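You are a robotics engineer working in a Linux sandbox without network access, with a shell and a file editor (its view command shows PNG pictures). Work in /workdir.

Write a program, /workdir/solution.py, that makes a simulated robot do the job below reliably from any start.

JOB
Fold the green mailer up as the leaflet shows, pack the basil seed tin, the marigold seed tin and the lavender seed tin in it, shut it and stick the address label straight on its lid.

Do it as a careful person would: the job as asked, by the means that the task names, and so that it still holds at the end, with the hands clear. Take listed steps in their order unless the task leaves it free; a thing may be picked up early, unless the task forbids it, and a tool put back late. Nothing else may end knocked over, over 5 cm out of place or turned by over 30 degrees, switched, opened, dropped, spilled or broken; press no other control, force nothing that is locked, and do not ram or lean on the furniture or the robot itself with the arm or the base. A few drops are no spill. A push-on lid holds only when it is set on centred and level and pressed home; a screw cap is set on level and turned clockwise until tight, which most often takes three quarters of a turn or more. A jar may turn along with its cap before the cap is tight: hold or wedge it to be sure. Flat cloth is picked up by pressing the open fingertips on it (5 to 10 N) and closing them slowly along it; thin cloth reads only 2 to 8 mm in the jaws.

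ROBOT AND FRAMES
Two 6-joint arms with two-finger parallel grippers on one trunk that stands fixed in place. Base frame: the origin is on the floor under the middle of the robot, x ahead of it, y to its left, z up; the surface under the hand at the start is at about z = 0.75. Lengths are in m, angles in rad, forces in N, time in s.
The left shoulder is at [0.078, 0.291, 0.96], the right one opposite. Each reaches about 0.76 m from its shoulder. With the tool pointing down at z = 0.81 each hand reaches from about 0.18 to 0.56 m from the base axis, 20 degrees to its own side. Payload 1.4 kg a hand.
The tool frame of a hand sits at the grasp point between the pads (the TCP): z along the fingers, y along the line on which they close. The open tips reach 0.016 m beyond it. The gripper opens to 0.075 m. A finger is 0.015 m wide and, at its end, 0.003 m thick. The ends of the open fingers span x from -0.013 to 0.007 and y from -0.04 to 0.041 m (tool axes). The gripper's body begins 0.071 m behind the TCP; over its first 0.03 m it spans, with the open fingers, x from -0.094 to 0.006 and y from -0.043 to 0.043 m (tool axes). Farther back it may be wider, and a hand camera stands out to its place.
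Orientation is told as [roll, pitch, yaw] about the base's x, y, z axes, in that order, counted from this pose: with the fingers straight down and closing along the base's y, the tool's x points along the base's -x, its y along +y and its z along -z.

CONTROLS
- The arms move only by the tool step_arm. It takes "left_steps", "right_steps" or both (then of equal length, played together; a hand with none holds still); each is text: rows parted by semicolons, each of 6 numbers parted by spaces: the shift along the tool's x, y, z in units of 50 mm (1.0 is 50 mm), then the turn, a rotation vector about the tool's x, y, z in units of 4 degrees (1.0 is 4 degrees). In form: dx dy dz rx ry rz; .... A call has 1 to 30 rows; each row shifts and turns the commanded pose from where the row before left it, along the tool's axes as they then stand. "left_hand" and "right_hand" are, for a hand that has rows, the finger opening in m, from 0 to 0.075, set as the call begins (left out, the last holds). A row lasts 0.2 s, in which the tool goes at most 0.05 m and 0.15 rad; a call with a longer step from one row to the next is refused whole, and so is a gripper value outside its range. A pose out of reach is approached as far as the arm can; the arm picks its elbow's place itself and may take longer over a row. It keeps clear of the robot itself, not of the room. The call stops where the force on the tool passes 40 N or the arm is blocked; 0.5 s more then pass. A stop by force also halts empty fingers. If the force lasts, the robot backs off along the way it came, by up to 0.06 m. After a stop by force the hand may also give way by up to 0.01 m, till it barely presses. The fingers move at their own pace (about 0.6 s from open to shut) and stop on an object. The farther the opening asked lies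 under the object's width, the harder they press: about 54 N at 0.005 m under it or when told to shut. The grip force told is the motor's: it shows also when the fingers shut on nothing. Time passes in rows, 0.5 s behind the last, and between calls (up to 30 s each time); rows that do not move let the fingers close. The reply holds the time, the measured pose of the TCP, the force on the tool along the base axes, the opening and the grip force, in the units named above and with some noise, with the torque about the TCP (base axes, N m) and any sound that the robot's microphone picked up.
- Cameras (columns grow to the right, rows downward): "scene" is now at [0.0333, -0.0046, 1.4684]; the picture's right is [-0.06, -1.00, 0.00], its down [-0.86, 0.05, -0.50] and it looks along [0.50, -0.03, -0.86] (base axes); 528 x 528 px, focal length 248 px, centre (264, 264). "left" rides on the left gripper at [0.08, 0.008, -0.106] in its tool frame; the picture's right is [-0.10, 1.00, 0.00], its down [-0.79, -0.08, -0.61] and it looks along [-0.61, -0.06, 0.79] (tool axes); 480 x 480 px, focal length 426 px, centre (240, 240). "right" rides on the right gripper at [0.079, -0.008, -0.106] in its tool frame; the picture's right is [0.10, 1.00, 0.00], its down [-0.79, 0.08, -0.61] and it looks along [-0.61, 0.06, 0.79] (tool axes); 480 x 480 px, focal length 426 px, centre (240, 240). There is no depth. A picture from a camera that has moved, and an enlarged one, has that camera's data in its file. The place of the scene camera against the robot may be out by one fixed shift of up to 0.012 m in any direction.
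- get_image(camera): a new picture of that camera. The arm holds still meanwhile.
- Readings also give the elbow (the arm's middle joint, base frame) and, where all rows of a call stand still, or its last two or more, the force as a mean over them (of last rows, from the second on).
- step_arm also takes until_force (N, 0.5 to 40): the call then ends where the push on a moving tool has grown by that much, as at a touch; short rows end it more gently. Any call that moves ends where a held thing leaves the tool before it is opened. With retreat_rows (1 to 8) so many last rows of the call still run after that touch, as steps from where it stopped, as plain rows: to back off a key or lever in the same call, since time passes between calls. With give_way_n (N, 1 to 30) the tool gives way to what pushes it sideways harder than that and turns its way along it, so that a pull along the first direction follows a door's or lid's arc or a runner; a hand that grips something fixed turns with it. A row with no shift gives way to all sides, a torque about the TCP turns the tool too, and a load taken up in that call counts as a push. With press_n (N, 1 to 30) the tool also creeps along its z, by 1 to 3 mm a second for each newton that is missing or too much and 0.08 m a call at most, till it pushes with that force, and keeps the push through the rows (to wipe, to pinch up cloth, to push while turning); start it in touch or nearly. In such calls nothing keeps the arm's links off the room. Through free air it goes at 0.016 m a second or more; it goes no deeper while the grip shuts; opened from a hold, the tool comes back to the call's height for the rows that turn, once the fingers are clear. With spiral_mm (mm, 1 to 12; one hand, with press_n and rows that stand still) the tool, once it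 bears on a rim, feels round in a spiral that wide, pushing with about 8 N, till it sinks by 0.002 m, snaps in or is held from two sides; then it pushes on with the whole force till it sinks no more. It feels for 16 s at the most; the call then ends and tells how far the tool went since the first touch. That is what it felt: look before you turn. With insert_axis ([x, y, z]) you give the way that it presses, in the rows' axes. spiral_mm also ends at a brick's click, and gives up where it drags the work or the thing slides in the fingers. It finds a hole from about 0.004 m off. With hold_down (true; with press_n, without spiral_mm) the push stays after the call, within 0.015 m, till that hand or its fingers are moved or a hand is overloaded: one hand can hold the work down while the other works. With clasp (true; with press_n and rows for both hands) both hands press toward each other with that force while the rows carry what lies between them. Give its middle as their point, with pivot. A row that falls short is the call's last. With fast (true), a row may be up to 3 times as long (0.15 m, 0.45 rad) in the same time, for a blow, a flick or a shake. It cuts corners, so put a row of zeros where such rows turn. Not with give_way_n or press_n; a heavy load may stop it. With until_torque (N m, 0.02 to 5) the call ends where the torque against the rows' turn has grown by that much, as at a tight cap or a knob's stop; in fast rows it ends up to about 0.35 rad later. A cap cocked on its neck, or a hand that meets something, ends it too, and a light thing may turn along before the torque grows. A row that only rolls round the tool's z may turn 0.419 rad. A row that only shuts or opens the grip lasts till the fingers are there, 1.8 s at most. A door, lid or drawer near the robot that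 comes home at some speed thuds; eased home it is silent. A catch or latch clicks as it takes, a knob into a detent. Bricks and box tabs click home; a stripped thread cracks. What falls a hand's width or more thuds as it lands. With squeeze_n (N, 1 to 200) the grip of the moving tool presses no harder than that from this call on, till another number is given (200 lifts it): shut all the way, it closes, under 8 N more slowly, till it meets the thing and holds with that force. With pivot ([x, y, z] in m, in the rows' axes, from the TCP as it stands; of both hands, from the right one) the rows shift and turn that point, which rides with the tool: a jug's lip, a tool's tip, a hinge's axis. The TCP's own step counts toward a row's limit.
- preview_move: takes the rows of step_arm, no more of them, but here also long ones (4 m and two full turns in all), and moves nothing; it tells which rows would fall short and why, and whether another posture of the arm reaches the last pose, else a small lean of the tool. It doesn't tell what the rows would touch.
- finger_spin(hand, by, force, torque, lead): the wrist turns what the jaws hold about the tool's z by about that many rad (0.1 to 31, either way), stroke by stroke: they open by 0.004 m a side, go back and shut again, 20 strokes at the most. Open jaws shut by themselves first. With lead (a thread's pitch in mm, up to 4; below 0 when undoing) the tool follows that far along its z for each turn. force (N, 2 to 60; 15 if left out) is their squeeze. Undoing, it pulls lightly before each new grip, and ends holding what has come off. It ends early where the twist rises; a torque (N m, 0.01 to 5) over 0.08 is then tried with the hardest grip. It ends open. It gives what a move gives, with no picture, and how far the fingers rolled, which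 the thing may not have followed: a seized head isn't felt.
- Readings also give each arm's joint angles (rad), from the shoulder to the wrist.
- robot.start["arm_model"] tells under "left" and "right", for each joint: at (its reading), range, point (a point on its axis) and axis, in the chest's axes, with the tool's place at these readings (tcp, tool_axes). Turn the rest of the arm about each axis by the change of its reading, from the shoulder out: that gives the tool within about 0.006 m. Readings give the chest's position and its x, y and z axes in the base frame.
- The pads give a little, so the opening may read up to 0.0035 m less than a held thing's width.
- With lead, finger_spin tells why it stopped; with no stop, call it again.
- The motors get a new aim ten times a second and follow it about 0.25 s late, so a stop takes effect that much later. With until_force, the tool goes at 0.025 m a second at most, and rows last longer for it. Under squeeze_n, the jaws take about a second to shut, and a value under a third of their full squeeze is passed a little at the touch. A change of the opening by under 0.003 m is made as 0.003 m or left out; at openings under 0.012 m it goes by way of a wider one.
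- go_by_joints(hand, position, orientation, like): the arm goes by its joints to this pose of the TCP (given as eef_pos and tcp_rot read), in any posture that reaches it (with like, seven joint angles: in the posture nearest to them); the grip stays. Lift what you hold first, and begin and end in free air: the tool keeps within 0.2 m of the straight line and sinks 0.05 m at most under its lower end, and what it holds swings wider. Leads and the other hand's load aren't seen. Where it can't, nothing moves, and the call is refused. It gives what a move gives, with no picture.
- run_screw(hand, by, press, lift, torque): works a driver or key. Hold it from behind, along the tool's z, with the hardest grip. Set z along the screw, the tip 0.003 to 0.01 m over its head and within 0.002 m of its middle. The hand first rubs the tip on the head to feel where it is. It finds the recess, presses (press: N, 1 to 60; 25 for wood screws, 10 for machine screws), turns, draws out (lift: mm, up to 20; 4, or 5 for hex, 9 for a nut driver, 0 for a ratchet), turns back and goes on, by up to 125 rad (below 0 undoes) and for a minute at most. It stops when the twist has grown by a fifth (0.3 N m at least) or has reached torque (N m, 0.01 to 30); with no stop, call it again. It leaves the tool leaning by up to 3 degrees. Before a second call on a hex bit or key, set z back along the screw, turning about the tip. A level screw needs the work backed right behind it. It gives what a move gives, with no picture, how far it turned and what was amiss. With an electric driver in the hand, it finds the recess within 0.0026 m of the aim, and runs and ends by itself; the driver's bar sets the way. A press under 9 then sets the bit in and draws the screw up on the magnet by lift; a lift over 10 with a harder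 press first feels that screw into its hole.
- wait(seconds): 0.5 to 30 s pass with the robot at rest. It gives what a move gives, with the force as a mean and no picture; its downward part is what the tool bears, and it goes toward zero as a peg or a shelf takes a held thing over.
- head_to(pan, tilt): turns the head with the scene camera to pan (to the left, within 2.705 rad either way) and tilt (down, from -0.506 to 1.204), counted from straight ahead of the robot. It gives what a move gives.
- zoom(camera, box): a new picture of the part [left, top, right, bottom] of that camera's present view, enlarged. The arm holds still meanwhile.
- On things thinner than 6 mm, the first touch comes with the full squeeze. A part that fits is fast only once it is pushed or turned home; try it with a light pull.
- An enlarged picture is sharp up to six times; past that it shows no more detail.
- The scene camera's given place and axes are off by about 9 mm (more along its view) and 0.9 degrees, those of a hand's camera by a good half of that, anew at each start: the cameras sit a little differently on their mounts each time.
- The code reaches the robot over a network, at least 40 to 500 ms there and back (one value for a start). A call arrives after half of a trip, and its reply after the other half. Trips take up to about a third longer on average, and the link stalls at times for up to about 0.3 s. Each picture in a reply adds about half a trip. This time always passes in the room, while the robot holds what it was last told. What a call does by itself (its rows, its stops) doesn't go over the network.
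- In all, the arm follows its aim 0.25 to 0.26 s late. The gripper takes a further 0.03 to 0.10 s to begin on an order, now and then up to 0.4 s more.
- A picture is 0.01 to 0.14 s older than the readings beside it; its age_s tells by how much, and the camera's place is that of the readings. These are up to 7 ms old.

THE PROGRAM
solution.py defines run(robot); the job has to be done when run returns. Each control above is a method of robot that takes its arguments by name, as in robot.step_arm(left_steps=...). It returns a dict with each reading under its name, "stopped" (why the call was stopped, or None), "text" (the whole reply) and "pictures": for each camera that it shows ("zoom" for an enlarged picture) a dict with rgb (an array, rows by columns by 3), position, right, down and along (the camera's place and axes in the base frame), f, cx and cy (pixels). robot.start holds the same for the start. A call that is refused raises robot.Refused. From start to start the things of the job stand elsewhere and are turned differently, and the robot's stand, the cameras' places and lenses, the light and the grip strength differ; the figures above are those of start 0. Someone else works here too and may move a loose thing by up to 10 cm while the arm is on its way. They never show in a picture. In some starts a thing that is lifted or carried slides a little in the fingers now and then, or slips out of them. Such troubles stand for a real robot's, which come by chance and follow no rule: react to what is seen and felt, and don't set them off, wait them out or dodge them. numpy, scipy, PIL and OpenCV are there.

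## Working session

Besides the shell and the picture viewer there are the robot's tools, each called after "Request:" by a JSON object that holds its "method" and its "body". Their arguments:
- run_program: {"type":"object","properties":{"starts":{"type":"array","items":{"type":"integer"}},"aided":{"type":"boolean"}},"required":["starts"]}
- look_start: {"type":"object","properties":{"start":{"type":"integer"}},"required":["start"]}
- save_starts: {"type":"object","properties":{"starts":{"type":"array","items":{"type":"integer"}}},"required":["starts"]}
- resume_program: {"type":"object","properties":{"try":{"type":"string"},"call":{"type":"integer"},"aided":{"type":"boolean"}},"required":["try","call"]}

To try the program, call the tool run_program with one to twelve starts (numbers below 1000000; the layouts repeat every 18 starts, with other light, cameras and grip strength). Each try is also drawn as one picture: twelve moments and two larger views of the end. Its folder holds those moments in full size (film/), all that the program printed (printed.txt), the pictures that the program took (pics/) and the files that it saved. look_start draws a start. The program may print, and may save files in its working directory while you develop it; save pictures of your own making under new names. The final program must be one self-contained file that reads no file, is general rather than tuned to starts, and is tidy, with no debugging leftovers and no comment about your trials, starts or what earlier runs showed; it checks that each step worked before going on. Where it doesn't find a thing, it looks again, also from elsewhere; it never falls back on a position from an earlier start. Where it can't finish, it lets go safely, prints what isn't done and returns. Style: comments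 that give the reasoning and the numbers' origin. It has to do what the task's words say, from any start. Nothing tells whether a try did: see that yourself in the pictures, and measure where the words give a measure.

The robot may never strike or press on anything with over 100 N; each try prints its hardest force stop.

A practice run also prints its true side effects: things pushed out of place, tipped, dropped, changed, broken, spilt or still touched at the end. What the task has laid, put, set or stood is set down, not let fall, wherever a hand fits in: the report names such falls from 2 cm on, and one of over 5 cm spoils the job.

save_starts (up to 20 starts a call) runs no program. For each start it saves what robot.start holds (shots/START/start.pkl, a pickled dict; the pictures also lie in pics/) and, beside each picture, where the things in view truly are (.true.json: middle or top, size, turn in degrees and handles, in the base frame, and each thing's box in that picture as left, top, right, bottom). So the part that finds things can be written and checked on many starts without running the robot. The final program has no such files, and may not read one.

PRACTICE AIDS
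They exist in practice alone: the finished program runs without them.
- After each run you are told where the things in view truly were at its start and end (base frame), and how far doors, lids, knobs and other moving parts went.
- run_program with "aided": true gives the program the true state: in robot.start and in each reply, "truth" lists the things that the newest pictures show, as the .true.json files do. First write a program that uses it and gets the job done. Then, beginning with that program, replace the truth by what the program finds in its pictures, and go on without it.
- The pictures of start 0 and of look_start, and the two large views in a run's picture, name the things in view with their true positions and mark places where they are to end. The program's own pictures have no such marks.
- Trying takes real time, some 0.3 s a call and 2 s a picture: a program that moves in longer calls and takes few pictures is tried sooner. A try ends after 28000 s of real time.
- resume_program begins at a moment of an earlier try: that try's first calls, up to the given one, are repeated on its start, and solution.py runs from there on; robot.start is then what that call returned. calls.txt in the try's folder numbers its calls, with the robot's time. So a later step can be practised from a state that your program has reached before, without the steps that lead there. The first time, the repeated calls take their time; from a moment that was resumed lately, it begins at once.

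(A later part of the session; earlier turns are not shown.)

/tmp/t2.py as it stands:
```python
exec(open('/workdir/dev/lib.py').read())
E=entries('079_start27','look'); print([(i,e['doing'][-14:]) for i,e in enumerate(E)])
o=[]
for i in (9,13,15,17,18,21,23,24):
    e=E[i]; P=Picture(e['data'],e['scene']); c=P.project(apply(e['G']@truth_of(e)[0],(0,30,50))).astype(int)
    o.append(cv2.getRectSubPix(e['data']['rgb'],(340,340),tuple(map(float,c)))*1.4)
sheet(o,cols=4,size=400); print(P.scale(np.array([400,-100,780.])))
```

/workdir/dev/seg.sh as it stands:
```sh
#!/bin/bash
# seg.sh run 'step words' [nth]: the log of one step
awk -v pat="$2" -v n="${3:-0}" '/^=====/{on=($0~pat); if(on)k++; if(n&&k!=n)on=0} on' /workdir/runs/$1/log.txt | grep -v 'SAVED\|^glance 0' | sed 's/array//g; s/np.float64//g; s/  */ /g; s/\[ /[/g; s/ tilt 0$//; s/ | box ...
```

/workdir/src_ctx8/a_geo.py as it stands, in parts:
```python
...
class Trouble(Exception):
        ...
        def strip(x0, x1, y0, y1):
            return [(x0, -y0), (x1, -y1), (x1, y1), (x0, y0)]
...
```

```bash
cd /workdir; ls -d runs/08* | tr '\n' ' '; echo; for d in runs/08[2-6]_*; do grep -q 'swung' $d/log.txt || continue; echo "## $d"; grep -h '^opened\|^swung\|^f[0-9][0-9] \|heard\|stopped in' $d/log.txt | awk '/^opened/{on=1} on' | sed 's/array//g; s/  */ /g; s/\[ /[/g; s/rot=[0-9] //; s/w=5[0-9.]* //; s/ | box \[-\?[012] -\?[012]\] -\?[01]$//' | python3 -c "
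import sys,re
o=''
for l in sys.stdin:
    l=l.strip()
    if l.startswith('opened'): o+='\n'
    m=re.match(r'(\w+) ([LR]) p=\[(.*?)\] lag=\[(.*?)\] F=\[(.*?)\] \|(.*)',l)
    if m:
        t=re.search(m[2]+r't=(-?\d+)',m[6]); i=re.search(m[2]+r'i=(-?\d+)',m[6]); oo=re.search(m[2]+r'o=(-?\d+)',m[6]); tl=re.search(r'tilt (\d+)',m[6])
        o+=' %s%s z%s Fx%s'%(m[1][:3],m[2] if m[1]=='opened' else '',m[3].split()[2],m[5].split()[0])+(' o'+oo[1] if oo else '')+(' t'+t[1] if t else '')+(' i'+i[1] if i else '')+(' TILT'+tl[1] if tl and int(tl[1])>1 else '')+';'
    elif 'click' in l: o+=' CLICK%d'%l.count('click')
    elif 'stopped' in l and o and o[-1]==';': o+=' STOP'
print(o.strip())
"; done
```

```text
runs/080_start40 runs/081_start27 runs/082_start27 runs/082_start35 runs/082_start36 runs/082_start40 runs/083_start27 runs/083_start35 runs/083_start36 runs/083_start40 runs/084_start109 runs/084_start111 runs/084_start116 runs/084_start121 runs/085_start130 runs/085_start134 runs/085_start140 runs/085_start143 runs/086_start154 runs/086_start156 runs/086_start159 runs/086_start160 
## runs/082_start27
opeR z36 Fx-3 t36; swu z47 Fx-6 t50; f12 z35 Fx-6 t55 i125; f20 z30 Fx-7 t65 i115; f26 z26 Fx-7 t78 i102; f32 z24 Fx-9 t88 i92; CLICK2
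 opeL z36 Fx3 o88 t31 i119; swu z49 Fx5 o91 t40 i132; f12 z33 Fx5 t54 i124; CLICK2 f20 z26 Fx7 t88 i92;
## runs/082_start35
opeR z36 Fx-2 t34; swu z47 Fx-4 t47; f12 z37 Fx-5 t64 i115; f20 z30 Fx-5 t83 i97; CLICK2
## runs/082_start36
opeR z35 Fx-4 t38; swu z47 Fx-5 t50; f12 z37 Fx-6 t61 i118; f20 z35 Fx-7 t70 i110; CLICK2 f26 z30 Fx-7 t88 i92; STOP
 opeL z38 Fx6 o85 t25 i109; swu z48 Fx7 o91 t45 i130; f12 z36 Fx6 t56 i124; CLICK2 f20 z31 Fx7 t88 i92;
## runs/084_start109
opeR z35 Fx-4 t38 i129; swu z49 Fx-6 t52 i127; f12 z37 Fx-6 t55 i124; f20 z34 Fx-7 t67 i113; f26 z29 Fx-8 t87 i94; CLICK2 f32 z28 Fx-7; STOP
 opeL z41 Fx6 o84 t24 i106; swu z47 Fx7 o91 t51 i127; f12 z33 Fx6 t62 i118; CLICK2 f20 z28 Fx7 t88 i92;
## runs/084_start111
opeR z36 Fx-5 t41 i129; swu z49 Fx-6 t51 i128; f12 z36 Fx-6 t55 i124; f20 z32 Fx-5 t65 i115; f26 z28 Fx-7 t81 i99; CLICK2 f32 z26 Fx-8 t88 i92;
 opeL z34 Fx4 t33 i126; swu z50 Fx4 t41 i131; f12 z30 Fx6 t61 i118; CLICK2 f20 z23 Fx6 t89 i92;
## runs/084_start121
opeR z36 Fx-3 t40 i129; swu z49 Fx-5 t51; f12 z38 Fx-7 t56 i123; f20 z34 Fx-7 t65 i115; f26 z30 Fx-6 t84 i97; CLICK2
 opeL z40 Fx4 o83 t27 i101; swu z52 Fx7 o86 t19 i118; CLICK2 f12 z29 Fx6 o90 t88 i92;
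## runs/085_start130
opeR z36 Fx-4 t35; swu z50 Fx-4 t47; f12 z35 Fx-5 t54 i125; f20 z30 Fx-6 t65 i115; f26 z25 Fx-6 t79 i102; f32 z22 Fx-7 t88 i93; CLICK2
 opeL z38 Fx6 o85 t26 i107; swu z47 Fx5 o91 t46 i129; f12 z32 Fx5 t86 i94; CLICK2 f20 z28 Fx5 t89 i91; STOP
## runs/085_start134
opeR z36 Fx-2 t35 i129; swu z49 Fx-5 t48; f12 z37 Fx-5 t61 i118; f20 z32 Fx-5 t79 i101; CLICK2 f26 z28 Fx-5 t88 i92; STOP
 opeL z39 Fx5 o84 t27 i104; swu z41 Fx8 o91 t53 i126; f12 z31 Fx7 t86 i95; CLICK2 f20 z25 Fx7 t89 i92;
## runs/085_start140
opeR z35 Fx-3 t39; swu z47 Fx-6 t51; f12 z36 Fx-6 t55 i125; f20 z32 Fx-7 t65 i115; f26 z27 Fx-8 t82 i98; CLICK2 f32 z25 Fx-7 t88 i92; STOP
 opeL z40 Fx5 o83 t26 i104; swu z39 Fx8 o91 t53 i126; CLICK2 f12 z29 Fx8 t88 i92;
## runs/085_start143
opeR z36 Fx-2 t35 i127; swu z48 Fx-5 t48 i128; f12 z37 Fx-4 t60 i120; f20 z31 Fx-6 t69 i111; CLICK2
 opeL z41 Fx4 o77 t28 i92; swu z54 Fx9 o79 t17 i104; f12 z47 Fx8 t11 i111; f20 z40 Fx8 o82 t9 i115; f26 z36 Fx9 o83 t6 i120; STOP
 opeL z40 Fx6 o83 t28 i101; swu z53 Fx7 o86 t20 i117; f12 z29 Fx6 o90 t74 i105; f20 z23 Fx7; f26 z21 Fx7; STOP
 opeL z30 Fx3 t50 i120; swu z44 Fx6 t57 i122; f12 z31 Fx5 t87 i94; CLICK2 f20 z27 Fx6;
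## runs/086_start154
opeR z28 Fx-4 t45; swu z47 Fx-4 t51 TILT2; f12 z36 Fx-5 t55 i124; f20 z33 Fx-4 t66 i114; f26 z28 Fx-5 t87 i94; CLICK2 f32 z26 Fx-5 t90 i91;
 opeL z29 Fx4 t40 i132; swu z50 Fx4 t42 i130; f12 z34 Fx4 t64 i112; f20 z30 Fx4 t75 i101; f26 z24 Fx5; STOP
 opeL z29 Fx2 t53; swu z49 Fx3 t56; f12 z32 Fx4 t87 i93; CLICK2 f20 z28 Fx4 t89;
## runs/086_start156
opeR z28 Fx-3 t47 TILT2; swu z52 Fx-4 t53 i126 TILT5; f12 z35 Fx-4 t56 i123; f20 z29 Fx-4 t66 i113; f26 z25 Fx-4 t87 i93; CLICK2 f32 z24 Fx-5 t90 i91; STOP
 opeL z28 Fx4 t39 i131; swu z46 Fx3 t44 i130 TILT2; f12 z33 Fx4 t74 i103; f20 z30 Fx3; f26 z23 Fx4; STOP
 opeL z28 Fx3 t52; swu z48 Fx3 t56 i124; f12 z33 Fx3 t88 i92; CLICK2 f20 z29 Fx3;
## runs/086_start159
opeR z28 Fx-4 t46; swu z49 Fx-5 t53 i126 TILT3; f12 z37 Fx-4 t56 i124; f20 z33 Fx-5 t67 i113; f26 z29 Fx-5 t86 i94; CLICK2 f32 z27 Fx-5 t89 i92; STOP
 opeL z29 Fx3 t40 i131; swu z50 Fx3 t45 i129 TILT2; f12 z31 Fx5 t52 i124; f20 z24 Fx4 t74 i102; f26 z17 Fx6; STOP
 opeL z26 Fx4 t54 TILT2; swu z47 Fx3 i124 TILT3; f12 z29 Fx4 t86 i94; CLICK2 f20 z23 Fx6 t89 i92;
## runs/086_start160
opeR z28 Fx-2 t43 i129; swu z50 Fx-4 t53 i126 TILT4; f12 z36 Fx-3; f20 z32 Fx-4 i115; f26 z27 Fx-4 i99; CLICK2 f32 z25 Fx-5 i92; STOP
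 opeL z26 Fx5 t40 i131; swu z51 Fx2; f12 z34 Fx4 t68 i106; f20 z29 Fx3 t76 i99; f26 z23 Fx3; STOP
 opeL z31 Fx3 t54 i124; swu z45 Fx3 t55; CLICK2 f12 z32 Fx3 t88 i92;grep: runs/083_start27/log.txt: No such file or directory
grep: runs/083_start35/log.txt: No such file or directory
grep: runs/083_start36/log.txt: No such file or directory
grep: runs/083_start40/log.txt: No such file or directory
```

```bash
cd /workdir; grep -n "def press_home" -A32 src_ctx8/e_job.py | head -50; grep -n "def ridge_press" -A6 src_ctx8/d_moves.py; sed -n '/def press(/,/^    def /p;/def follow(/,/^    def /p;/def play(/,/^    def /p;/def move(/,/^    def /p;/def settle(/,/^    def /p' src/b_motion.py
```

```text
383:    def press_home(self, side, holder):
384-        self.press(side, -4 * Z)
385-        self.let_go_floor(-side)
386-        self.hold(holder, above=40)
387-        log(self, 'far hold', -side)  #D
388-        for width in (14, 28, 43, 58):
389-            self.force_to(side, [ridge_press(side, 0, 34, width)], 5, step=4, rows=4, widths={side: width}, pushes={side: 0 * Z})
390-        log(self, 'opened', side)  #D
391-        self.force_to(side, [ridge_press(side, swing, 35) for swing in (20, 40, 60, 82)], 5, rows=3)
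392-        outward = 3 * side * self.frame[:3, 0]
393-        self.press(side, outward)
394-        snap(self, 'swung', side, at=(side * 90, 0, 30), half=120)  #D
395-        self.click_home(side)
396-
397-    def click_home(self, side):
398-        outward = 3 * side * self.frame[:3, 0]
399-        self.clicks = 0
400-        self.to(side, ridge_press(side, 82, 26), step=3, keep=True)
401-        with suppress(Trouble):  # the jolt of a click may stop the call; the next look tells whether the wall holds
402-            for force in (12, 20, 26, 32):
403-                if self.clicks < 2:
404-                    self.press(side, outward - force * Z)
405-                    log(self, 'f%d' % force, side)  #D
406-        self.lift_off(side, 50)
407-        self.lift_off(-side, 50)
408-        self.park(side, -side)
409-
410-    def fold_side(self, side):
411-        near, far = self.place_for_side(side)
412-        self.hold(near)
413-        for wall in ("front", "back"):
414-            if self.angles[wall] < 84:
415-                self.stand_wall(side, wall)
153:def ridge_press(side, swing, height, width=58):
154-    """The inner finger keeps the rolled wall shut with its straight edge, while the open hand swings
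155-    round it by so many degrees until the other finger stands over the wall's ridge."""
156-    back = lean(side * np.interp(swing, [0, 80], [0, -4]), np.interp(swing, [0, 60], [-14, -28]))
157-    return touching(np.array([side * 80.5, -18, height]), back, (side * sin(swing), -cos(swing), 0), (-side, -1, 0), width)
158-
159-
    def play(self, goals, widths={}, pushes={}, trims={}, **options):
        """Plays lists of joint goals, a row each. Pushes stay until changed, trims end unless given."""
        count = max(map(len, goals.values()))
        aims = {side: self.hands[side].aims(run + run[-1:] * (count - len(run)), np.array(pushes.get(side, self.hands[side].push), float),
                                            trims.get(side, np.zeros(6))) for side, run in goals.items()}
        options.update({NAME[side] + "_hand": width / 1000 for side, width in widths.items()})
        hitches = 0
        while count:
            rows, numbers = {side: [] for side in aims}, []
            for k in range(count):
                # A call has up to 30 rows, each up to 50 mm and 8.6 degrees long.
                legs = {side: (self.hands[side].aim, run[k]) for side, run in aims.items()}
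                parts = max(len(between(*leg, 48, 8.3)) for leg in legs.values())
                if len(numbers) + parts > 30:
                    break
                numbers += [k] * parts
                for side, leg in legs.items():
                    rows[side] += [self.hands[side].row(blend(*leg, (i + 1) / parts)) for i in range(parts)]
            stop = self.call("step_arm", **options, **{NAME[side] + "_steps": ";".join(run) for side, run in rows.items()})["stopped"]
            done = numbers[-1] + 1
            if stop and hitches < 3 and ("left the tool" in stop or not any(f"{NAME[side]} hand" in stop for side in goals)):
                # Card that gives way in the jaws ends a call, and so does a jolt of the hand that holds the
                # mailer down. Both hands then lose their aims, and take them up again.
                row = re.search(r"row (\d+)", stop)
                done, hitches = numbers[min(int(row[1]), len(numbers)) - 1] if row else 0, hitches + 1
                for side, hand in self.hands.items():
                    aims.setdefault(side, [hand.aim] * count)
                    hand.aim, hand.adrift = hand.tcp, True
            elif stop:
                for hand in self.hands.values():
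                    hand.start_anew()
                raise Trouble(f"a move was stopped: {stop}")
            aims, count = {side: run[done:] for side, run in aims.items()}, count - done

    def joint_goals(self, paths, step):
    def move(self, paths, step=12, widths={}, pushes={}, keep=False):
        """step is the way per row of 0.2 s; keep retains the trims."""
        goals = {side: run + run[-1:] for side, run in self.joint_goals(paths, step).items()}
        self.play(goals, widths, pushes, {side: self.hands[side].trim * keep for side in paths})

    def follow(self, paths, limit, step=8, rows=2, free=None, widths={}, pushes={}):
    def follow(self, paths, limit, step=8, rows=2, free=None, widths={}, pushes={}):
        """Moves against a resistance: a few rows at a time, each time making up for the lag."""
        goals = self.joint_goals(paths, step)
        for first in range(0, max(map(len, goals.values())), rows):
            self.play({side: run[first:first + rows] for side, run in goals.items()}, {} if first else widths, pushes,
                      {side: self.hands[side].corrected_trim(limit, free) for side in paths})

    def settle(self, side, limit=4, within=1.2, rounds=3, free=None):
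    def settle(self, side, limit=4, within=1.2, rounds=3, free=None):
        hand = self.hands[side]
        for _ in range(rounds):
            lag = hand.lag if free is None else hand.lag - free * (hand.lag @ free)
            if np.linalg.norm(lag) < within:
                break
            self.play({side: [hand.goal] * 2}, trims={side: hand.corrected_trim(limit, free)})

    def press(self, side, force, rows=5):
    def press(self, side, force, rows=5):
        hand = self.hands[side]
        self.play({side: [hand.goal] * rows}, pushes={side: force}, trims={side: hand.trim})

    def grip(self, side, width, squeeze=200):
```

```bash
cd /workdir; W=200 dev/seg.sh 086_start160 'shut the lid|label|press the lid' | grep -v '^w[0-9]\|^dab\|^way\|^glance' | cut -c1-200 | head -70; ls runs/086_start160; cat dev/t2.py
```

```text
===== shut the lid
INJECT miss
place [388. -69. -5.] 0.00 [438. 4. 24.] 0.88
pinched R p=[-34 -53 26] lag=[-1 -1 0] F=[0 0 0] w=1.5 | | box [-3 0] 0
slid R p=[-35 -53 25] lag=[0 -2 1] F=[2 -3 -1] w=1.5 | | box [-4 1] 0
 [m4 #4]
seen [437. 6. 24.] front=89 back=89 lid=-35 tuck=81 Rfe=90 Rbe=90 Ro=90 Rt=90 Ri=90 Rw=92 Lfe=90 Lbe=90 Lo=90 Lt=90 Li=90 Lw=93
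look | front=89 back=89 lid=-34 tuck=72 Rfe=90 Rbe=90 Ro=89 Rt=89 Ri=90 Rw=92 Lfe=90 Lbe=90 Lo=90 Lt=96 Li=84 Lw=92
===== shut the lid
INJECT miss
place [437. 6. 24.] 0.89
 [m4 #5]
wedge L p=[-8 -12 117] lag=[2 -3 1] F=[3 1 0] w=43.5 R p=[73 -42 47] lag=[0 1 3] F=[0 1 18] w=0.0 |
left L p=[-8 -11 117] lag=[2 -3 1] F=[3 1 1] w=43.5 |
 [m4 #6]
in L p=[-8 -39 73] lag=[2 0 1] F=[1 0 2] w=43.5 |
pressed L p=[-7 -54 51] lag=[2 0 3] F=[0 0 15] w=59.7 | front=92 lid=87 tuck=53
nearly shut 89.0 fault 323 tracker front=89 back=89 lid=92 tuck=113 Rfe=90 Rbe=90 Ro=90 Rt=90 Ri=90 Rw=92 Lfe=90 Lbe=90 Lo=90 Lt=90 Li=90 Lw=91
 [m4 #7]
seen [426. 2. 21.] front=89 back=90 lid=89 tuck=91 Rfe=90 Rbe=90 Ro=90 Rt=90 Ri=90 Rw=90 Lfe=90 Lbe=90 Lo=90 Lt=90 Li=90 Lw=90
look | front=91 back=91 lid=52 tuck=58 Rfe=90 Rbe=90 Ro=90 Rt=95 Ri=85 Rw=92 Lfe=90 Lbe=90 Lo=90 Lt=96 Li=84 Lw=92
OFF [1. 0. 1.] lid 52(+37) tuck 58(+33)
===== stick on the label
place [426. 2. 21.] 0.68
 [m4 #8]
 label [482. -86. 75.] yaw -21 tilt 0 [0.824, 0.826]
confirm label [([2., -0., 0.])]
label pinched R p=[477 -115 88] lag=[-10 -6 -11] rot=2 F=[1 -1 2] w=0.3 |
 [m4 #9]
 label [464. -126. 158.] yaw -20 tilt 47 [0.874, 0.942]
 [m4 #10]
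 [m4 #11]
above R p=[18 -7 158] lag=[2 0 1] F=[-1 2 0] w=0.3 |
 label [19. 19. 131.] yaw 1 tilt 47 [0.847, 0.915]
 [m4 #12]
 [m5 #1]
close R p=[21 -7 124] lag=[-1 0 0] F=[0 0 -1] w=0.3 |
 label [20. 18. 96.] yaw 1 tilt 48 [0.812, 0.881]
 [m5 #2]
 [m5 #3]
laid R p=[20 -29 66] lag=[0 -2 -3] F=[2 0 4] w=0.3 | lid=86
 label [18. 9. 63.] yaw 1 tilt 2 [0.802, 0.825]
 [m5 #4]
 [m5 #5]
drawn R p=[21 -101 101] lag=[-1 0 0] F=[0 1 -1] w=14.3 | tuck=53
 label [18. 6. 56.] yaw 1 tilt 1 [0.802, 0.809]
 [m5 #6]
seen [423. -0. 20.] front=89 back=90 lid=56 tuck=56 Rfe=90 Rbe=90 Ro=90 Rt=90 Ri=90 Rw=89 Lfe=90 Lbe=90 Lo=90 Lt=90 Li=90 Lw=93
look | front=91 back=91 lid=54 tuck=58 Rfe=90 Rbe=90 Ro=90 Rt=95 Ri=85 Rw=92 Lfe=90 Lbe=90 Lo=90 Lt=96 Li=84 Lw=92
OFF [1. -0. 1.] Rw 92(-3)
===== shut the lid
place [423. -0. 20.] 0.60
 [m5 #7]
wedge L p=[-7 -33 82] lag=[0 4 0] F=[3 0 0] w=27.2 R p=[75 -42 49] lag=[-1 1 1] F=[1 1 18] w=0.0 | lid=66 tuck=105
left L p=[-8 -33 81] lag=[1 4 0] F=[3 0 0] w=27.2 | tuck=101 Rw=92 | box [-1 3] -1
TROUBLE the lid did not follow R p=[115 -42 114] lag=[-2 0 2] F=[-1 0 -1] w=0.0 L p=[-5 -30 79] lag=[-2 -4 -14] rot=2 F=[-1 -2 8] w=27.8 | | box [-2 9] -2
 [m5 #8]
seen [440. 7. 16.] front=89 back=90 lid=54 tuck=58 Rfe=90 Rbe=90 Ro=90 Rt=90 Ri=90 Rw=91 Lfe=90 Lbe=90 Lo=90 Lt=90 Li=90 Lw=97
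look | front=91 back=91 lid=54 tuck=72 Rfe=90 Rbe=90 Ro=90 Rt=96 Ri=85 Rw=92 Lfe=90 Lbe=90 Lo=90 Lt=95 Li=84 Lw=92
OFF [1. -0. 0.] tuck 72(-14) Lw 92(+5)
===== shut the lid
place [440. 7. 16.] 0.31 [452. -2. 22.] 0.91
 [m5 #9]
wedge L p=[-7 -29 87] lag=[0 2 -1] F=[3 -1 0] w=25.7 R p=[73 -43 47] lag=[1 2 3] F=[-1 1 19] w=0.0 | tuck=114 Rw=94
left L p=[-8 -29 87] lag=[1 2 -1] F=[3 0 -1] w=25.7 | tuck=109 Rw=92
 [m5 #10]
in L p=[-10 -35 67] lag=[3 1 1] F=[1 -1 2] w=25.5 | | box [-1 16] -4
pressed L p=[-8 -55 52] lag=[4 2 2] F=[1 -1 16] w=59.5 | lid=87 tuck=49 | box [3 20] -3
 [m5 #11]
seen [458. 9. 13.] front=89 back=90 lid=57 tuck=57 Rfe=90 Rbe=90 Ro=90 Rt=90 Ri=90 Rw=91 Lfe=90 Lbe=90 Lo=90 Lt=90 Li=90 Lw=96
cal.pkl
calls.txt
data.pkl
film
film.png
forces.txt
log.txt
m0.jpg
m1.jpg
m2.jpg
m3.jpg
m4.jpg
m5.jpg
m6.jpg
pics
printed.txt
s1.pkl
s10.pkl
s11.pkl
s12.pkl
s13.pkl
s14.pkl
s15.pkl
s16.pkl
s17.pkl
s18.pkl
s19.pkl
s2.pkl
s20.pkl
s21.pkl
s22.pkl
s23.pkl
s24.pkl
s25.pkl
s26.pkl
s27.pkl
s28.pkl
s29.pkl
s3.pkl
s30.pkl
s31.pkl
s32.pkl
s33.pkl
s34.pkl
s35.pkl
s36.pkl
s37.pkl
s4.pkl
s5.pkl
s6.pkl
s7.pkl
s8.pkl
s9.pkl
solution.py
start.pkl
exec(open('/workdir/dev/lib.py').read())
VERBOSE=1
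for run in sys.argv[1:]:
  for e in entries(run,'look'):
    F,a=truth_of(e); F=e['G']@F
    if 180-a['lid']-a['back']>33: continue
    P=Picture(e['data'],e['scene']); f,b=nearly_shut(P,*e['est'])
    print('%.1f'%(180-a['lid']-a['back']),'tracker %.0f'%(180-e['est'][1]['lid']-e['est'][1]['back']),'seen',90-b['lid'],apply(inverse(F),f[:3,3]),apply(inverse(F),e['est'][0][:3,3]))
    l=find_label(P,apply(f,LABEL_AT),90,TABLE_Z+51); print('   label',None if l is None else (apply(inverse(f),l[:3,3]),(inverse(f)@l)[:3,0]))
for e in entries('082_start27','labelhand')[:2]:
    P=Picture(e['data'],e['cam']); t=apply(e['G'],np.array(e['truth']['address label']['centre'])*1000) if e['tag']=='before' else t
    l=find_label(P,t,65,825); print(e['tag'],t,None if l is None else (l[:3,3]-t,l[:3,0]))
```

View /workdir/runs/086_start160/m4.jpg

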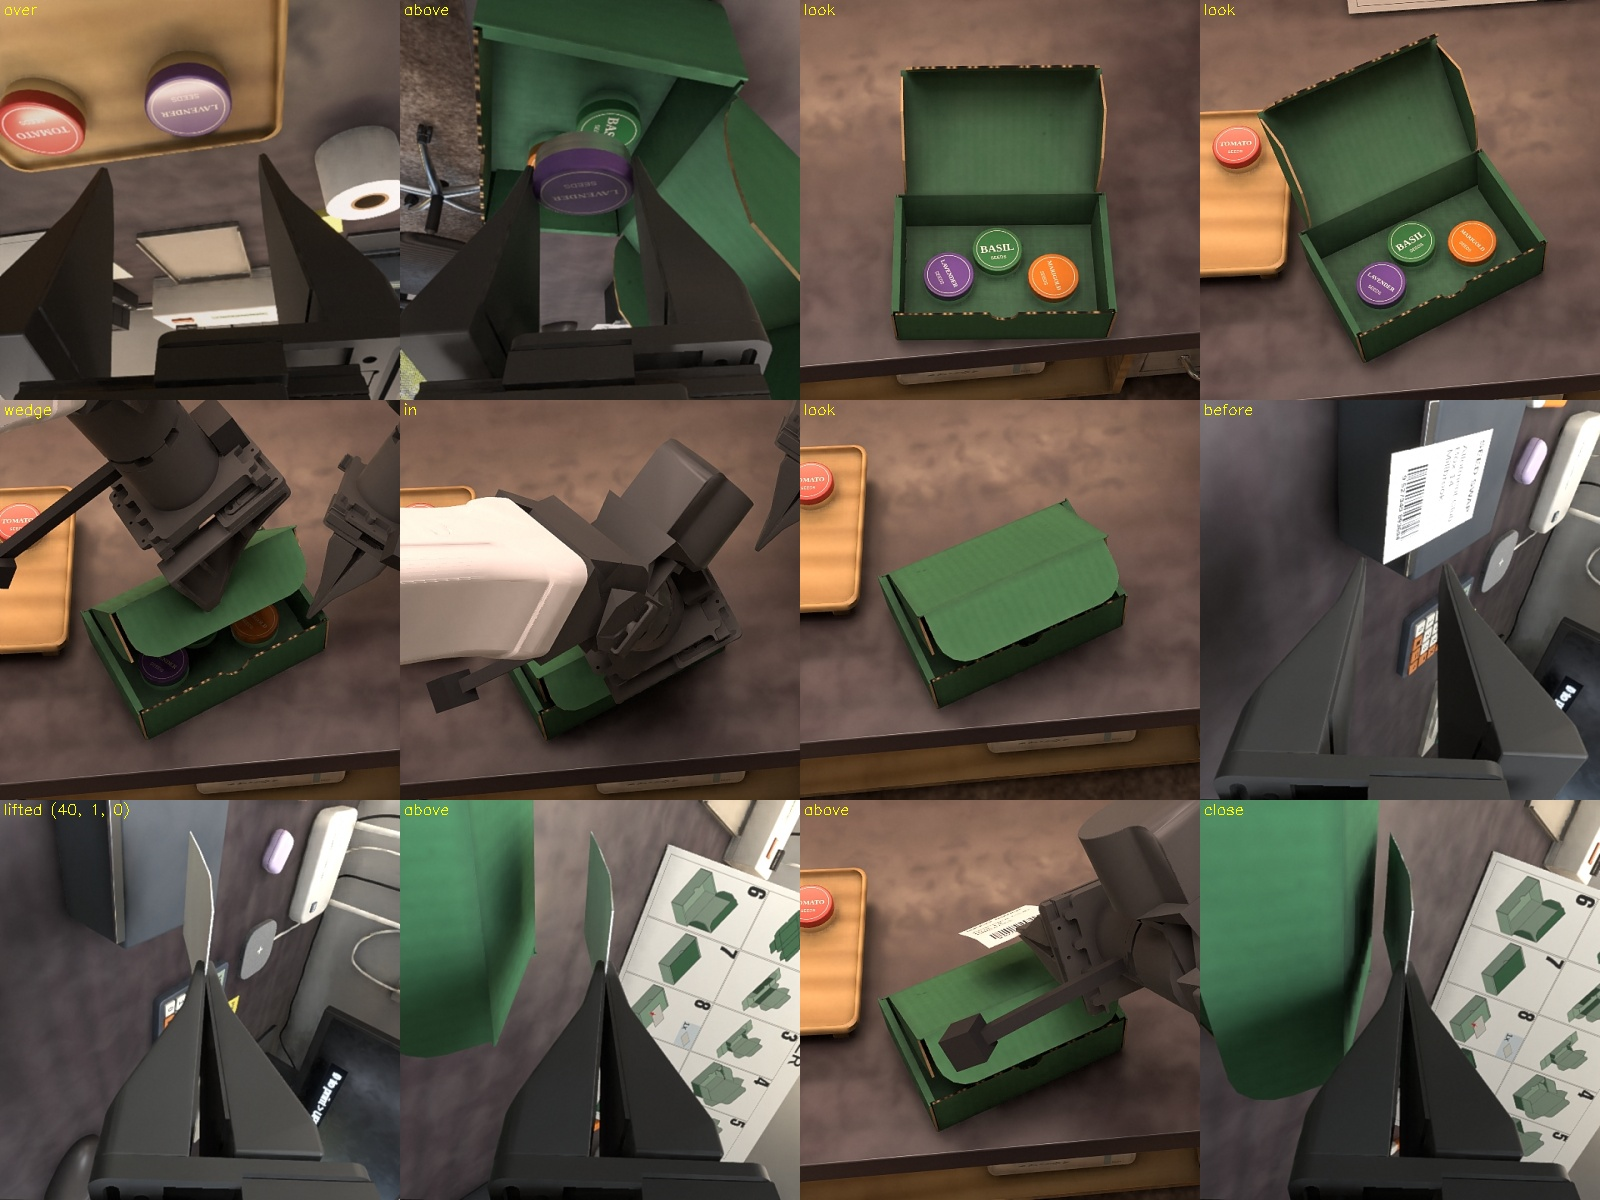

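```bash
cd /workdir; cat dev/lib.py; cat dev/aid.py | head -150
```

```text
import pickle,time,sys,glob,json
exec(''.join(open('/workdir/src/'+f).read() for f in('a_geo.py','b_motion.py','c_sight.py','c_things.py','d_moves.py','e_eyes.py','e_job.py'))+open('/workdir/dev/aid.py').read())
np.set_printoptions(precision=1,suppress=True,linewidth=200)
def entries(run,kind=None):
    f=open('/workdir/runs/%s/data.pkl'%run,'rb'); o=[]; l=open('/workdir/runs/%s/log.txt'%run).readline().split()
    c=undump(pickle.load(open(l[1],'rb'))[0],None).calibration if l[0]=='from' and run<'082' else None
    while True:
        try: e=pickle.load(f)
        except EOFError: return o
        if kind in(None,e['kind']): e['data']['rgb']=cv2.imdecode(e['data']['rgb'],1); e['run']=run; e['scene']=camera_pose(e['data'])@inverse(c.given)@c.scene if c and e['kind'] in('look','glance') else e['scene']; o.append(e)
def truth_of(e):
    class R: truth=e['truth']
    return true_state(R)
def start_of(run): return pickle.load(open('/workdir/runs/%s/start.pkl'%run,'rb'))
def sheet(ims,path='/workdir/view/a.png',cols=4,size=400):
    S=[cv2.resize(np.uint8(np.clip(i,0,255))[...,::-1].copy(),(size,size),interpolation=cv2.INTER_AREA) for i in ims]; S=S+[S[0]*0]*(-len(S)%cols)
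    cv2.imwrite(path,np.vstack([np.hstack(S[i:i+cols]) for i in range(0,len(S),cols)]))
def overlay(P,cam,angles,tag=''):
    im=np.uint8(np.clip(P.rgb*1.3,0,255)).copy(); E=Edges(P,cam,angles,3)
    for p,o,f in zip(E.pixels,E.outer,E.found): cv2.circle(im,tuple(np.int32(p*8)),10,((255,255,0) if o else (0,255,255)) if f else (255,0,0),-1,shift=3)
    cv2.putText(im,tag,(3,16),0,.6,(255,255,255),2); return im

def pic_of(path):
    d=json.load(open(path[:-3]+'json')); d['rgb']=cv2.imread(path)[...,::-1]; return d
def overview_of(run,scene):
    return Picture(pic_of(sorted(glob.glob('/workdir/runs/%s/pics/*zoom.png'%run))[0]),scene)


# ================= dev only: truth, snapshots, save/resume
import pickle,os,time
np.set_printoptions(suppress=True,linewidth=200)
CAL3={1:([7.4,.1,11.9,14.3,28.7,-34.7],[0,.5,-4.8,16.5,-2.4,0]),-1:([-20.1,34.1,-45.8,78.8,-6.5,-24.6],[0,-1,1.6,16.2,7.1,0])}
TN={'front wall':'front','back wall':'back','lid':'lid','tuck flap':'tuck'}
for _s in(1,-1):
    for _a,_b in(('front ear','front ear'),('back ear','back ear'),('outer wall','outer'),('wall top','top'),('inner wall','inner'),('lid wing','wing')): TN[NAME[_s]+' '+_a]=(_b,_s)
def say(*a): print(*a,file=open('log.txt','a'))
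def short(k): return k if isinstance(k,str) else 'RL'[k[1]<0]+''.join(w[0] for w in k[0].split())
class Count:
    def __init__(s,rb,n): s.rb=rb; s.Refused=rb.Refused; s.n=n; s.start=rb.start; s.truth={}; s.last=rb.start; s.note(rb.start)
    def note(s,r):
        s.last=r if 't' in r else s.last
        new={t['name']:t for t in r.get('truth',[])}; s.truth.update(new)
        if 'green mailer' not in new and new.get('green mailer lid',{}).get('now',0)>80:
            l=new['green mailer lid']; s.truth['green mailer']=dict(name='green mailer',centre=[*l['centre'][:2],.751],yaw=np.degrees(np.arctan2(l['axis'][0],-l['axis'][1]))-90,tilt=0)
        for l in r.get('text','').split('\n'):
            if s.n and l.strip() and not l.startswith(('t:','left_','right_','chest','head pan','zoom','truth','left joints','right joints','stops so far','taken')) and 'of its own' not in l and 'joints allow' not in l: say('   SAYS',s.n,l[:260])
    def __getattr__(s,k):
        f=getattr(s.rb,k)
        def g(**kw):
            s.n+=1; r=f(**kw); s.note(r)
            if 'left_ft_force' in r: print(s.n,k[:4],''.join(a[0] for a in('left','right') if a+'_steps' in kw),*['%s %s F%s w%.0f'%(a[0].upper(),np.int32(np.array(r[a+'_eef_pos'])*1000),np.int32(r[a+'_ft_force']),r[a+'_gripper_width']*1000) for a in('left','right')],r.get('stopped') or '',file=open('forces.txt','a'))
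            return r
        return g
def dump(o):
    if isinstance(o,Count): return None
    if isinstance(o,Counter): return o
    if isinstance(o,dict): return {k:dump(v) for k,v in o.items()}
    if isinstance(o,list): return [dump(v) for v in o]
    if type(o).__name__ in globals() and hasattr(o,'__dict__'): return ('OBJ',type(o).__name__,dump(o.__dict__))
    return o
def undump(o,rb):
    if isinstance(o,Counter): return o
    if isinstance(o,dict): return {k:(rb if k=='robot' else undump(v,rb)) for k,v in o.items()}
    if isinstance(o,list): return [undump(v,rb) for v in o]
    if isinstance(o,tuple) and len(o)==3 and isinstance(o[0],str) and o[0]=='OBJ':
        c=globals()[o[1]]; x=c.__new__(c); x.__dict__.update(undump(o[2],rb)); return x
    return o
def save(job,name):
    job.last=None
    pickle.dump((dump(job),job.robot.n,job.robot.truth),open(name+'.pkl','wb')); say('SAVED',name,'call',job.robot.n,'t=%.0f'%job.robot.last.get('t',0))
def load(robot,path):
    d,n,tr=pickle.load(open('/workdir/runs/'+path+'.pkl','rb')); rb=Count(robot,n); rb.truth={**tr,**rb.truth}; j=undump(d,rb); j.clicks=0; j.__dict__.setdefault('wing_bends',{})
    j.arms={sd:h.arm for sd,h in j.hands.items()}; j.calibration.arms=j.arms; rb.start=pickle.load(open('/workdir/runs/'+path.split('/')[0]+'/start.pkl','rb')); pickle.dump(rb.start,open('start.pkl','wb'))
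    return j
def true_state(rb):
    m=rb.truth['green mailer']
    return box_frame(m['centre'][0]*1000,m['centre'][1]*1000,m['yaw']+90),{**dict.fromkeys(PANELS,0),**{TN[n[13:]]:t['now'] for n,t in rb.truth.items() if 'now' in t and n[13:] in TN}}
def gauge(job): return getattr(job,'G',np.eye(4))
def truly(job,name): return apply(gauge(job),np.array(job.robot.truth[name]['centre'])*1000)
def aided(job): return 'green mailer' in job.robot.truth
SHOTS=[]; LASTA={}; DATA=[]
def shot(pic,tag):
    im=cv2.resize(pic['rgb'][...,::-1].copy(),(400,400),interpolation=cv2.INTER_AREA); cv2.putText(im,str(tag),(3,14),0,.5,(0,255,255),1); SHOTS.append(im)
    p=(len(SHOTS)-1)//12*12; S=SHOTS[p:p+12]; S=S+[S[0]*0]*(-len(S)%4); say('   [m%d #%d]'%(p//12,len(SHOTS)-p))
    cv2.imwrite('m%d.jpg'%(p//12),np.vstack([np.hstack(S[i:i+4]) for i in range(0,len(S),4)]))
def angs(a,ref={}): return ' '.join('%s=%.0f'%(short(k),v) for k,v in a.items() if abs(v-ref.get(k,0))>1.5)
def log(job,tag,*sides):
    o='%s'%tag; Bi=inverse(job.frame)
    for s in sides:
        h=job.hands[s]; o+=' %s p=%s lag=%s rot=%.0f F=%s w=%.1f'%(h.name[0].upper(),np.round(apply(Bi,h.tip[:3,3])).astype(int),np.round(Bi[:3,:3]@h.lag).astype(int),gap(h.tip,h.wanted)[1],np.round(Bi[:3,:3]@h.force).astype(int),h.width)
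    if aided(job):
        F,a=true_state(job.robot); F=gauge(job)@F
        o+=' | '+angs(a,{} if tag=='look' else LASTA)+' | box %s %.0f tilt %s'%(np.round(apply(Bi,F[:3,3])[:2]).astype(int),place_of(F)[2]-place_of(job.frame)[2],job.robot.truth['green mailer']['tilt']); LASTA.update({k:v for k,v in a.items() if abs(v-LASTA.get(k,0))>1.5})
    say(o)
def snap(job,tag,*sides,at=(0,20,40),half=170):
    job.zoom(apply(job.frame,at),half); shot(job.last,tag); log(job,tag,*sides)
def handsnap(job,side,tag): job.hand_picture(side); shot(job.last,tag)
def keep(job,kind,**more):
    d=dict(job.last); d['rgb']=cv2.imencode('.png',d['rgb'])[1]; d.pop('truth',0)
    e=dict(kind=kind,data=d,scene=job.calibration.scene,frame=job.frame,angles=dict(job.angles),doing=getattr(job,'doing',''),G=gauge(job),truth=dict(job.robot.truth),**more)
    pickle.dump(e,open('data.pkl','ab'))
def callog(job,side,picture,q,fit):
    keep(job,'cal',side=side,q=q,fit=fit,hq=job.hands[side].q,lead=job.hands[side].lead)
    say('cal',side,None if not fit else nudge_of(inverse(job.frame)@picture.place@inverse(fit[0])).round(1))
def glancelog(job,area):
    keep(job,'glance',area=area); log(job,'glance %.0f'%area)
def tinlog(job,tag,name):
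    if tag in('over','above'): P,q=job.hand_picture(LEFT); keep(job,'tinhand',tag=tag,name=name,tip=job.hands[LEFT].tip,cam=P.place); shot(job.last,tag)
    log(job,tag,LEFT)
    if aided(job) and name+' seed tin' in job.robot.truth:
        t=truly(job,name+' seed tin'); say('     tin in box',apply(inverse(job.frame),t).round(),'in hand',apply(inverse(job.hands[LEFT].tip),t).round(),job.robot.truth[name+' seed tin']['tilt'])
def lablog(job,tag):
    job.hand_picture(RIGHT); keep(job,'labelhand',tag=tag,tip=job.hands[RIGHT].tip,cam=job.arms[RIGHT].camera(job.hands[RIGHT].q)); shot(job.last,tag)
    if tag[:3] not in('lif','bef'): snap(job,tag,RIGHT,at=(0,0,60),half=110); keep(job,'labelscene',tag=tag,tip=job.hands[RIGHT].tip)
    if aided(job):
        t=job.robot.truth['address label']; F=gauge(job)@true_state(job.robot)[0]
        say('     label',apply(inverse(F),truly(job,'address label')).round(),'yaw',round(t['yaw']+90-place_of(true_state(job.robot)[0])[2]),'tilt',t['tilt'],t['foot_top_z'])
def begin(job,what):
    job.doing=what; say('=====',what); job.nb=getattr(job,'nb',0)+1; save(job,'s%d'%job.nb)
def quick(robot,cls):
    """Start with the calibration of an earlier try of the same start."""
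    import glob
    pickle.dump(robot.start,open('start.pkl','wb'))
    src=[p for p in sorted(glob.glob('/workdir/runs/*/cal.pkl')) if np.allclose(pickle.load(open(p[:-7]+'start.pkl','rb'))['left_eef_pos'],robot.start['left_eef_pos'],atol=2e-4) and np.allclose(pickle.load(open(p[:-7]+'start.pkl','rb'))['pictures']['scene']['f'],robot.start['pictures']['scene']['f'])][-1]
    old=undump(pickle.load(open(src,'rb'))[0],None); j=cls(Count(robot,0)); j.park(RIGHT,LEFT); j.call('head_to',pan=-.08,tilt=1.05)
    j.calibration=old.calibration; j.calibration.arms=j.arms; j.calibration.given=camera_pose(j.robot.get_image(camera='scene')['pictures']['scene']); j.calibration.use(np.r_[j.calibration.errors,j.calibration.places.ravel()])
    j.frame,j.G=old.frame,old.G; j.see_room(); say('from',src); return j
FALLBACK=False; Exp=Job
def looklog(s,P,frame,guesses,blind):
    f,b=s.frame,s.angles; s.frame,s.angles=frame,guesses[0]; keep(s,'look',guesses=guesses,blind=np.packbits(blind),est=(f,dict(b))); s.frame,s.angles=f,b
    shot(s.last,'look'); say('seen',place_of(f).round(),angs(b)); log(s,'look')
    if not aided(s): return
    F,a=true_state(s.robot); F=gauge(s)@F; d=np.r_[apply(inverse(F),f[:3,3])[:2],place_of(f)[2]-place_of(F)[2]]
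    err={k:b[k]-a[k] for k in open_hinges(a) if k[0]!='inner'}; err.update({('roll',sd):b['top',sd]+b['inner',sd]-a['top',sd]-a['inner',sd] for sd in(1,-1)})
    if 180-a['back']-a['lid']<30: err={k:v for k,v in err.items() if k=='lid'}
    w={k:v for k,v in err.items() if abs(v)>(2.5 if k[0]=='wing' and a[k]>50 else 4 if k in('front','back') else 7 if k=='lid' else 12)}
    if w or np.abs(d).max()>3: say('OFF',d.round(),' '.join('%s %.0f(%+.0f)'%(short(k),a.get(k,0),v) for k,v in w.items()))
    if FALLBACK and (np.abs(d).max()>7 or any(abs(v)>20 for k,v in err.items() if k in('front','back','lid'))): say('WRONG: truth used'); s.frame,s.angles=F,a
def dev_work(j):
    try: j.work()
    except Trouble as e:
        print('GAVE UP',e); say('GAVE UP',e)
        with suppress(Trouble): j.give_up()
def dev_survey(robot):
    pickle.dump(robot.start,open('start.pkl','wb'))
    j=Job(Count(robot,0)); t=time.time(); j.survey()
    if aided(j):
        F,_=true_state(j.robot); j.G=j.frame@inverse(F)
        say('gauge',(place_of(j.frame)-place_of(F)).round(1),'edge',j.edge,'tray',(j.tray[:3,3]-truly(j,'seed tin tray')).round(),'label',(j.label[:3,3]-truly(j,'address label')).round(),'%.0fs'%(time.time()-t))
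    save(j,'cal'); return j
```

```bash
cd /workdir; W=170 dev/seg.sh 086_start159 'basil' | head -24; echo; W=170 dev/seg.sh 086_start160 'lavender' | head -14; cat src/c_things.py | sed -n '/^TIN/,/^def find_tray/p' | head -90; grep -n "def lid_down" -A3 src/*.py; grep -n "def tuck_folded" -A3 src/*.py; cat dev/z2.py
```

```text
===== pack the basil tin
place [355. -121. -10.] 1.00
way 1.00 0
 [m2 #11]
over L p=[-344 -55 79] lag=[-3 2 1] F=[-1 0 1] w=63.6 |
 tin in box [-326. -33. 32.] in hand [-1. -16. 52.] 0
confirm basil tin [([18., -24., 0.])]
TROUBLE the basil tin is not seen where it was R p=[361 -62 225] lag=[-2 -2 -2] F=[0 1 -1] w=35.1 L p=[-344 -55 79] lag=[-3 2 1] F=[-1 0 1] w=63.6 |
 [m2 #12]
seen [355. -121. -10.] front=89 back=89 lid=-37 tuck=72 Rfe=90 Rbe=90 Ro=90 Rt=90 Ri=90 Rw=89 Lfe=90 Lbe=90 Lo=90 Lt=90 Li=90 Lw=98
look | front=90 back=89 lid=-39 tuck=73 Rfe=90 Rbe=90 Ro=90 Rt=95 Ri=85 Rw=90 Lfe=90 Lbe=90 Lo=90 Lt=96 Li=84 Lw=94
OFF [-1. 1. -0.] Lw 94(+5)
===== pack the basil tin
place [355. -121. -10.] 1.00
way 1.00 0
 [m3 #1]
over L p=[-322 -33 78] lag=[-2 1 2] F=[0 0 1] w=63.6 |
 tin in box [-326. -32. 32.] in hand [19. 4. 42.] 0
confirm basil tin [([2., 0., 0.]), ([32., -36., 0.])]
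tin L p=[-321 -23 39] lag=[-4 -9 -9] rot=2 F=[0 -2 8] w=40.1 |
 tin in box [-321. -36. 33.] in hand [14. -1. -1.] 1
 [m3 #2]
above L p=[-3 21 77] lag=[3 -1 6] F=[-2 -2 -1] w=40.1 |
 tin in box [-2. 9. 71.] in hand [14. -1. -0.] 3

===== pack the lavender tin
place [387. -71. -4.] 1.00
TROUBLE the lavender tin is nowhere to be seen R p=[403 -129 221] lag=[-1 1 0] F=[-1 0 -2] w=75.0 L p=[-530 -196 225] lag=[2 1 1] F=[-2 1 1] w=74.7 |
 [m3 #12]
seen [387. -71. -4.] front=89 back=89 lid=-37 tuck=76 Rfe=90 Rbe=90 Ro=90 Rt=90 Ri=90 Rw=91 Lfe=90 Lbe=90 Lo=90 Lt=90 Li=90 Lw=93
look | front=90 back=89 lid=-34 tuck=72 Rfe=90 Rbe=90 Ro=89 Rt=89 Ri=90 Rw=92 Lfe=90 Lbe=90 Lo=90 Lt=96 Li=84 Lw=92
===== pack the lavender tin
place [387. -71. -4.] 1.00
way 1.00 0
 [m4 #1]
over L p=[-323 148 77] lag=[-3 3 3] F=[0 -3 0] w=63.8 |
 tin in box [-323. 151. 32.] in hand [15. 1. 42.] 0
confirm lavender tin [([-1., 0., 0.])]
tin L p=[-325 150 29] lag=[-1 1 1] F=[0 -1 4] w=41.0 |
TIN_RADIUS, TIN_HEIGHT, TIN_RING = 21, 17, 17.7  # a white ring is printed round the name on each lid
TIN_HUES = {"basil": 125, "marigold": 29, "lavender": 282, "tomato": 3}
FEEDER_TOP = 75
REACH_X = 720  # nothing that the job needs can lie farther ahead


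def rectangles(mask, xs, ys):
    """Middle, short and long side, direction of the long side and filled share of each patch of a top view."""
    step = xs[1] - xs[0]
    for contour in cv2.findContours(mask.astype(np.uint8), cv2.RETR_EXTERNAL, cv2.CHAIN_APPROX_NONE)[0]:
        if len(contour) * step > 100:
            corners = cv2.boxPoints(cv2.minAreaRect(contour))[:, ::-1] * step + (xs[0], ys[0])
            short, long = sorted(np.diff(corners[:3], axis=0), key=np.linalg.norm)
            sides = np.linalg.norm([short, long], axis=1)
            yield corners.mean(0), sides, unit([*long, 0]) * np.sign(long[0] or 1), cv2.contourArea(contour) * step ** 2 / sides.prod()


def axes_round(point, half, step):
    return [np.arange(middle - half, middle + half, step) for middle in point[:2]]


def first_step(xs, steps, least):
    """Where the first great step lies; each of the steps spans 10 of the xs. The last x if there is none."""
    first = np.argmax(steps > least)
    return xs[5 + first + np.argmax(steps[first:first + 12])] if steps.max() > least else xs[-1]


def find_table_edge(picture, frame):
    """The first line across the whole table on the way from the mailer to the robot."""
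    xs = np.arange(frame[0, 3] - 20, HIDDEN_X - 1, -1.0)
    light = np.log(picture.top_view(xs, np.arange(-450, 350, 4.0), TABLE_Z) + 10)
    return first_step(xs, np.abs(np.median(light[10:] - light[:-10], axis=1)).max(-1), .12)


def find_leaflet(picture, frame):
    """The x at which the wide, pale leaflet stands; only clutter lies beyond."""
    xs = np.arange(frame[0, 3] + 100, 900, 1.0)
    light = np.log(np.percentile(picture.top_view(xs, np.arange(-600, 400, 4.0), TABLE_Z).min(-1), 75, axis=1) + 10)
    return first_step(xs, light[10:] - light[:-10], .25)


def find_tray(picture):
src/a_geo.py:182:def lid_down(angles):
src/a_geo.py-183-    return angles["lid"] > 60
src/a_geo.py-184-
src/a_geo.py-185-
src/a_geo.py:178:def tuck_folded(angles):
src/a_geo.py-179-    return angles["tuck"] > 52
src/a_geo.py-180-
src/a_geo.py-181-
_shut,_wedge,_wing=Job.shut,wedge,Job.fold_wing
def shut(self,side):
    global wedge
    if self.edge>300 and not self.tries['shut the lid']: wedge=lambda o,t:_wedge(o,min(t,80)); say('INJECT miss')
    try: _shut(self,side)
    finally: wedge=_wedge
def fold_wing(self,side):
    global wing_push
    wp=wing_push
    if self.edge>300 and side==LEFT and not self.tries['fold in the left wing']: wing_push=lambda s,a:wp(s,a+18*max(0,a-100)/57); say('INJECT overfold')
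    try: _wing(self,side)
    finally: wing_push=wp
Job.shut,Job.fold_wing=shut,fold_wing
def run(robot):
    dev_work(dev_survey(robot))
```

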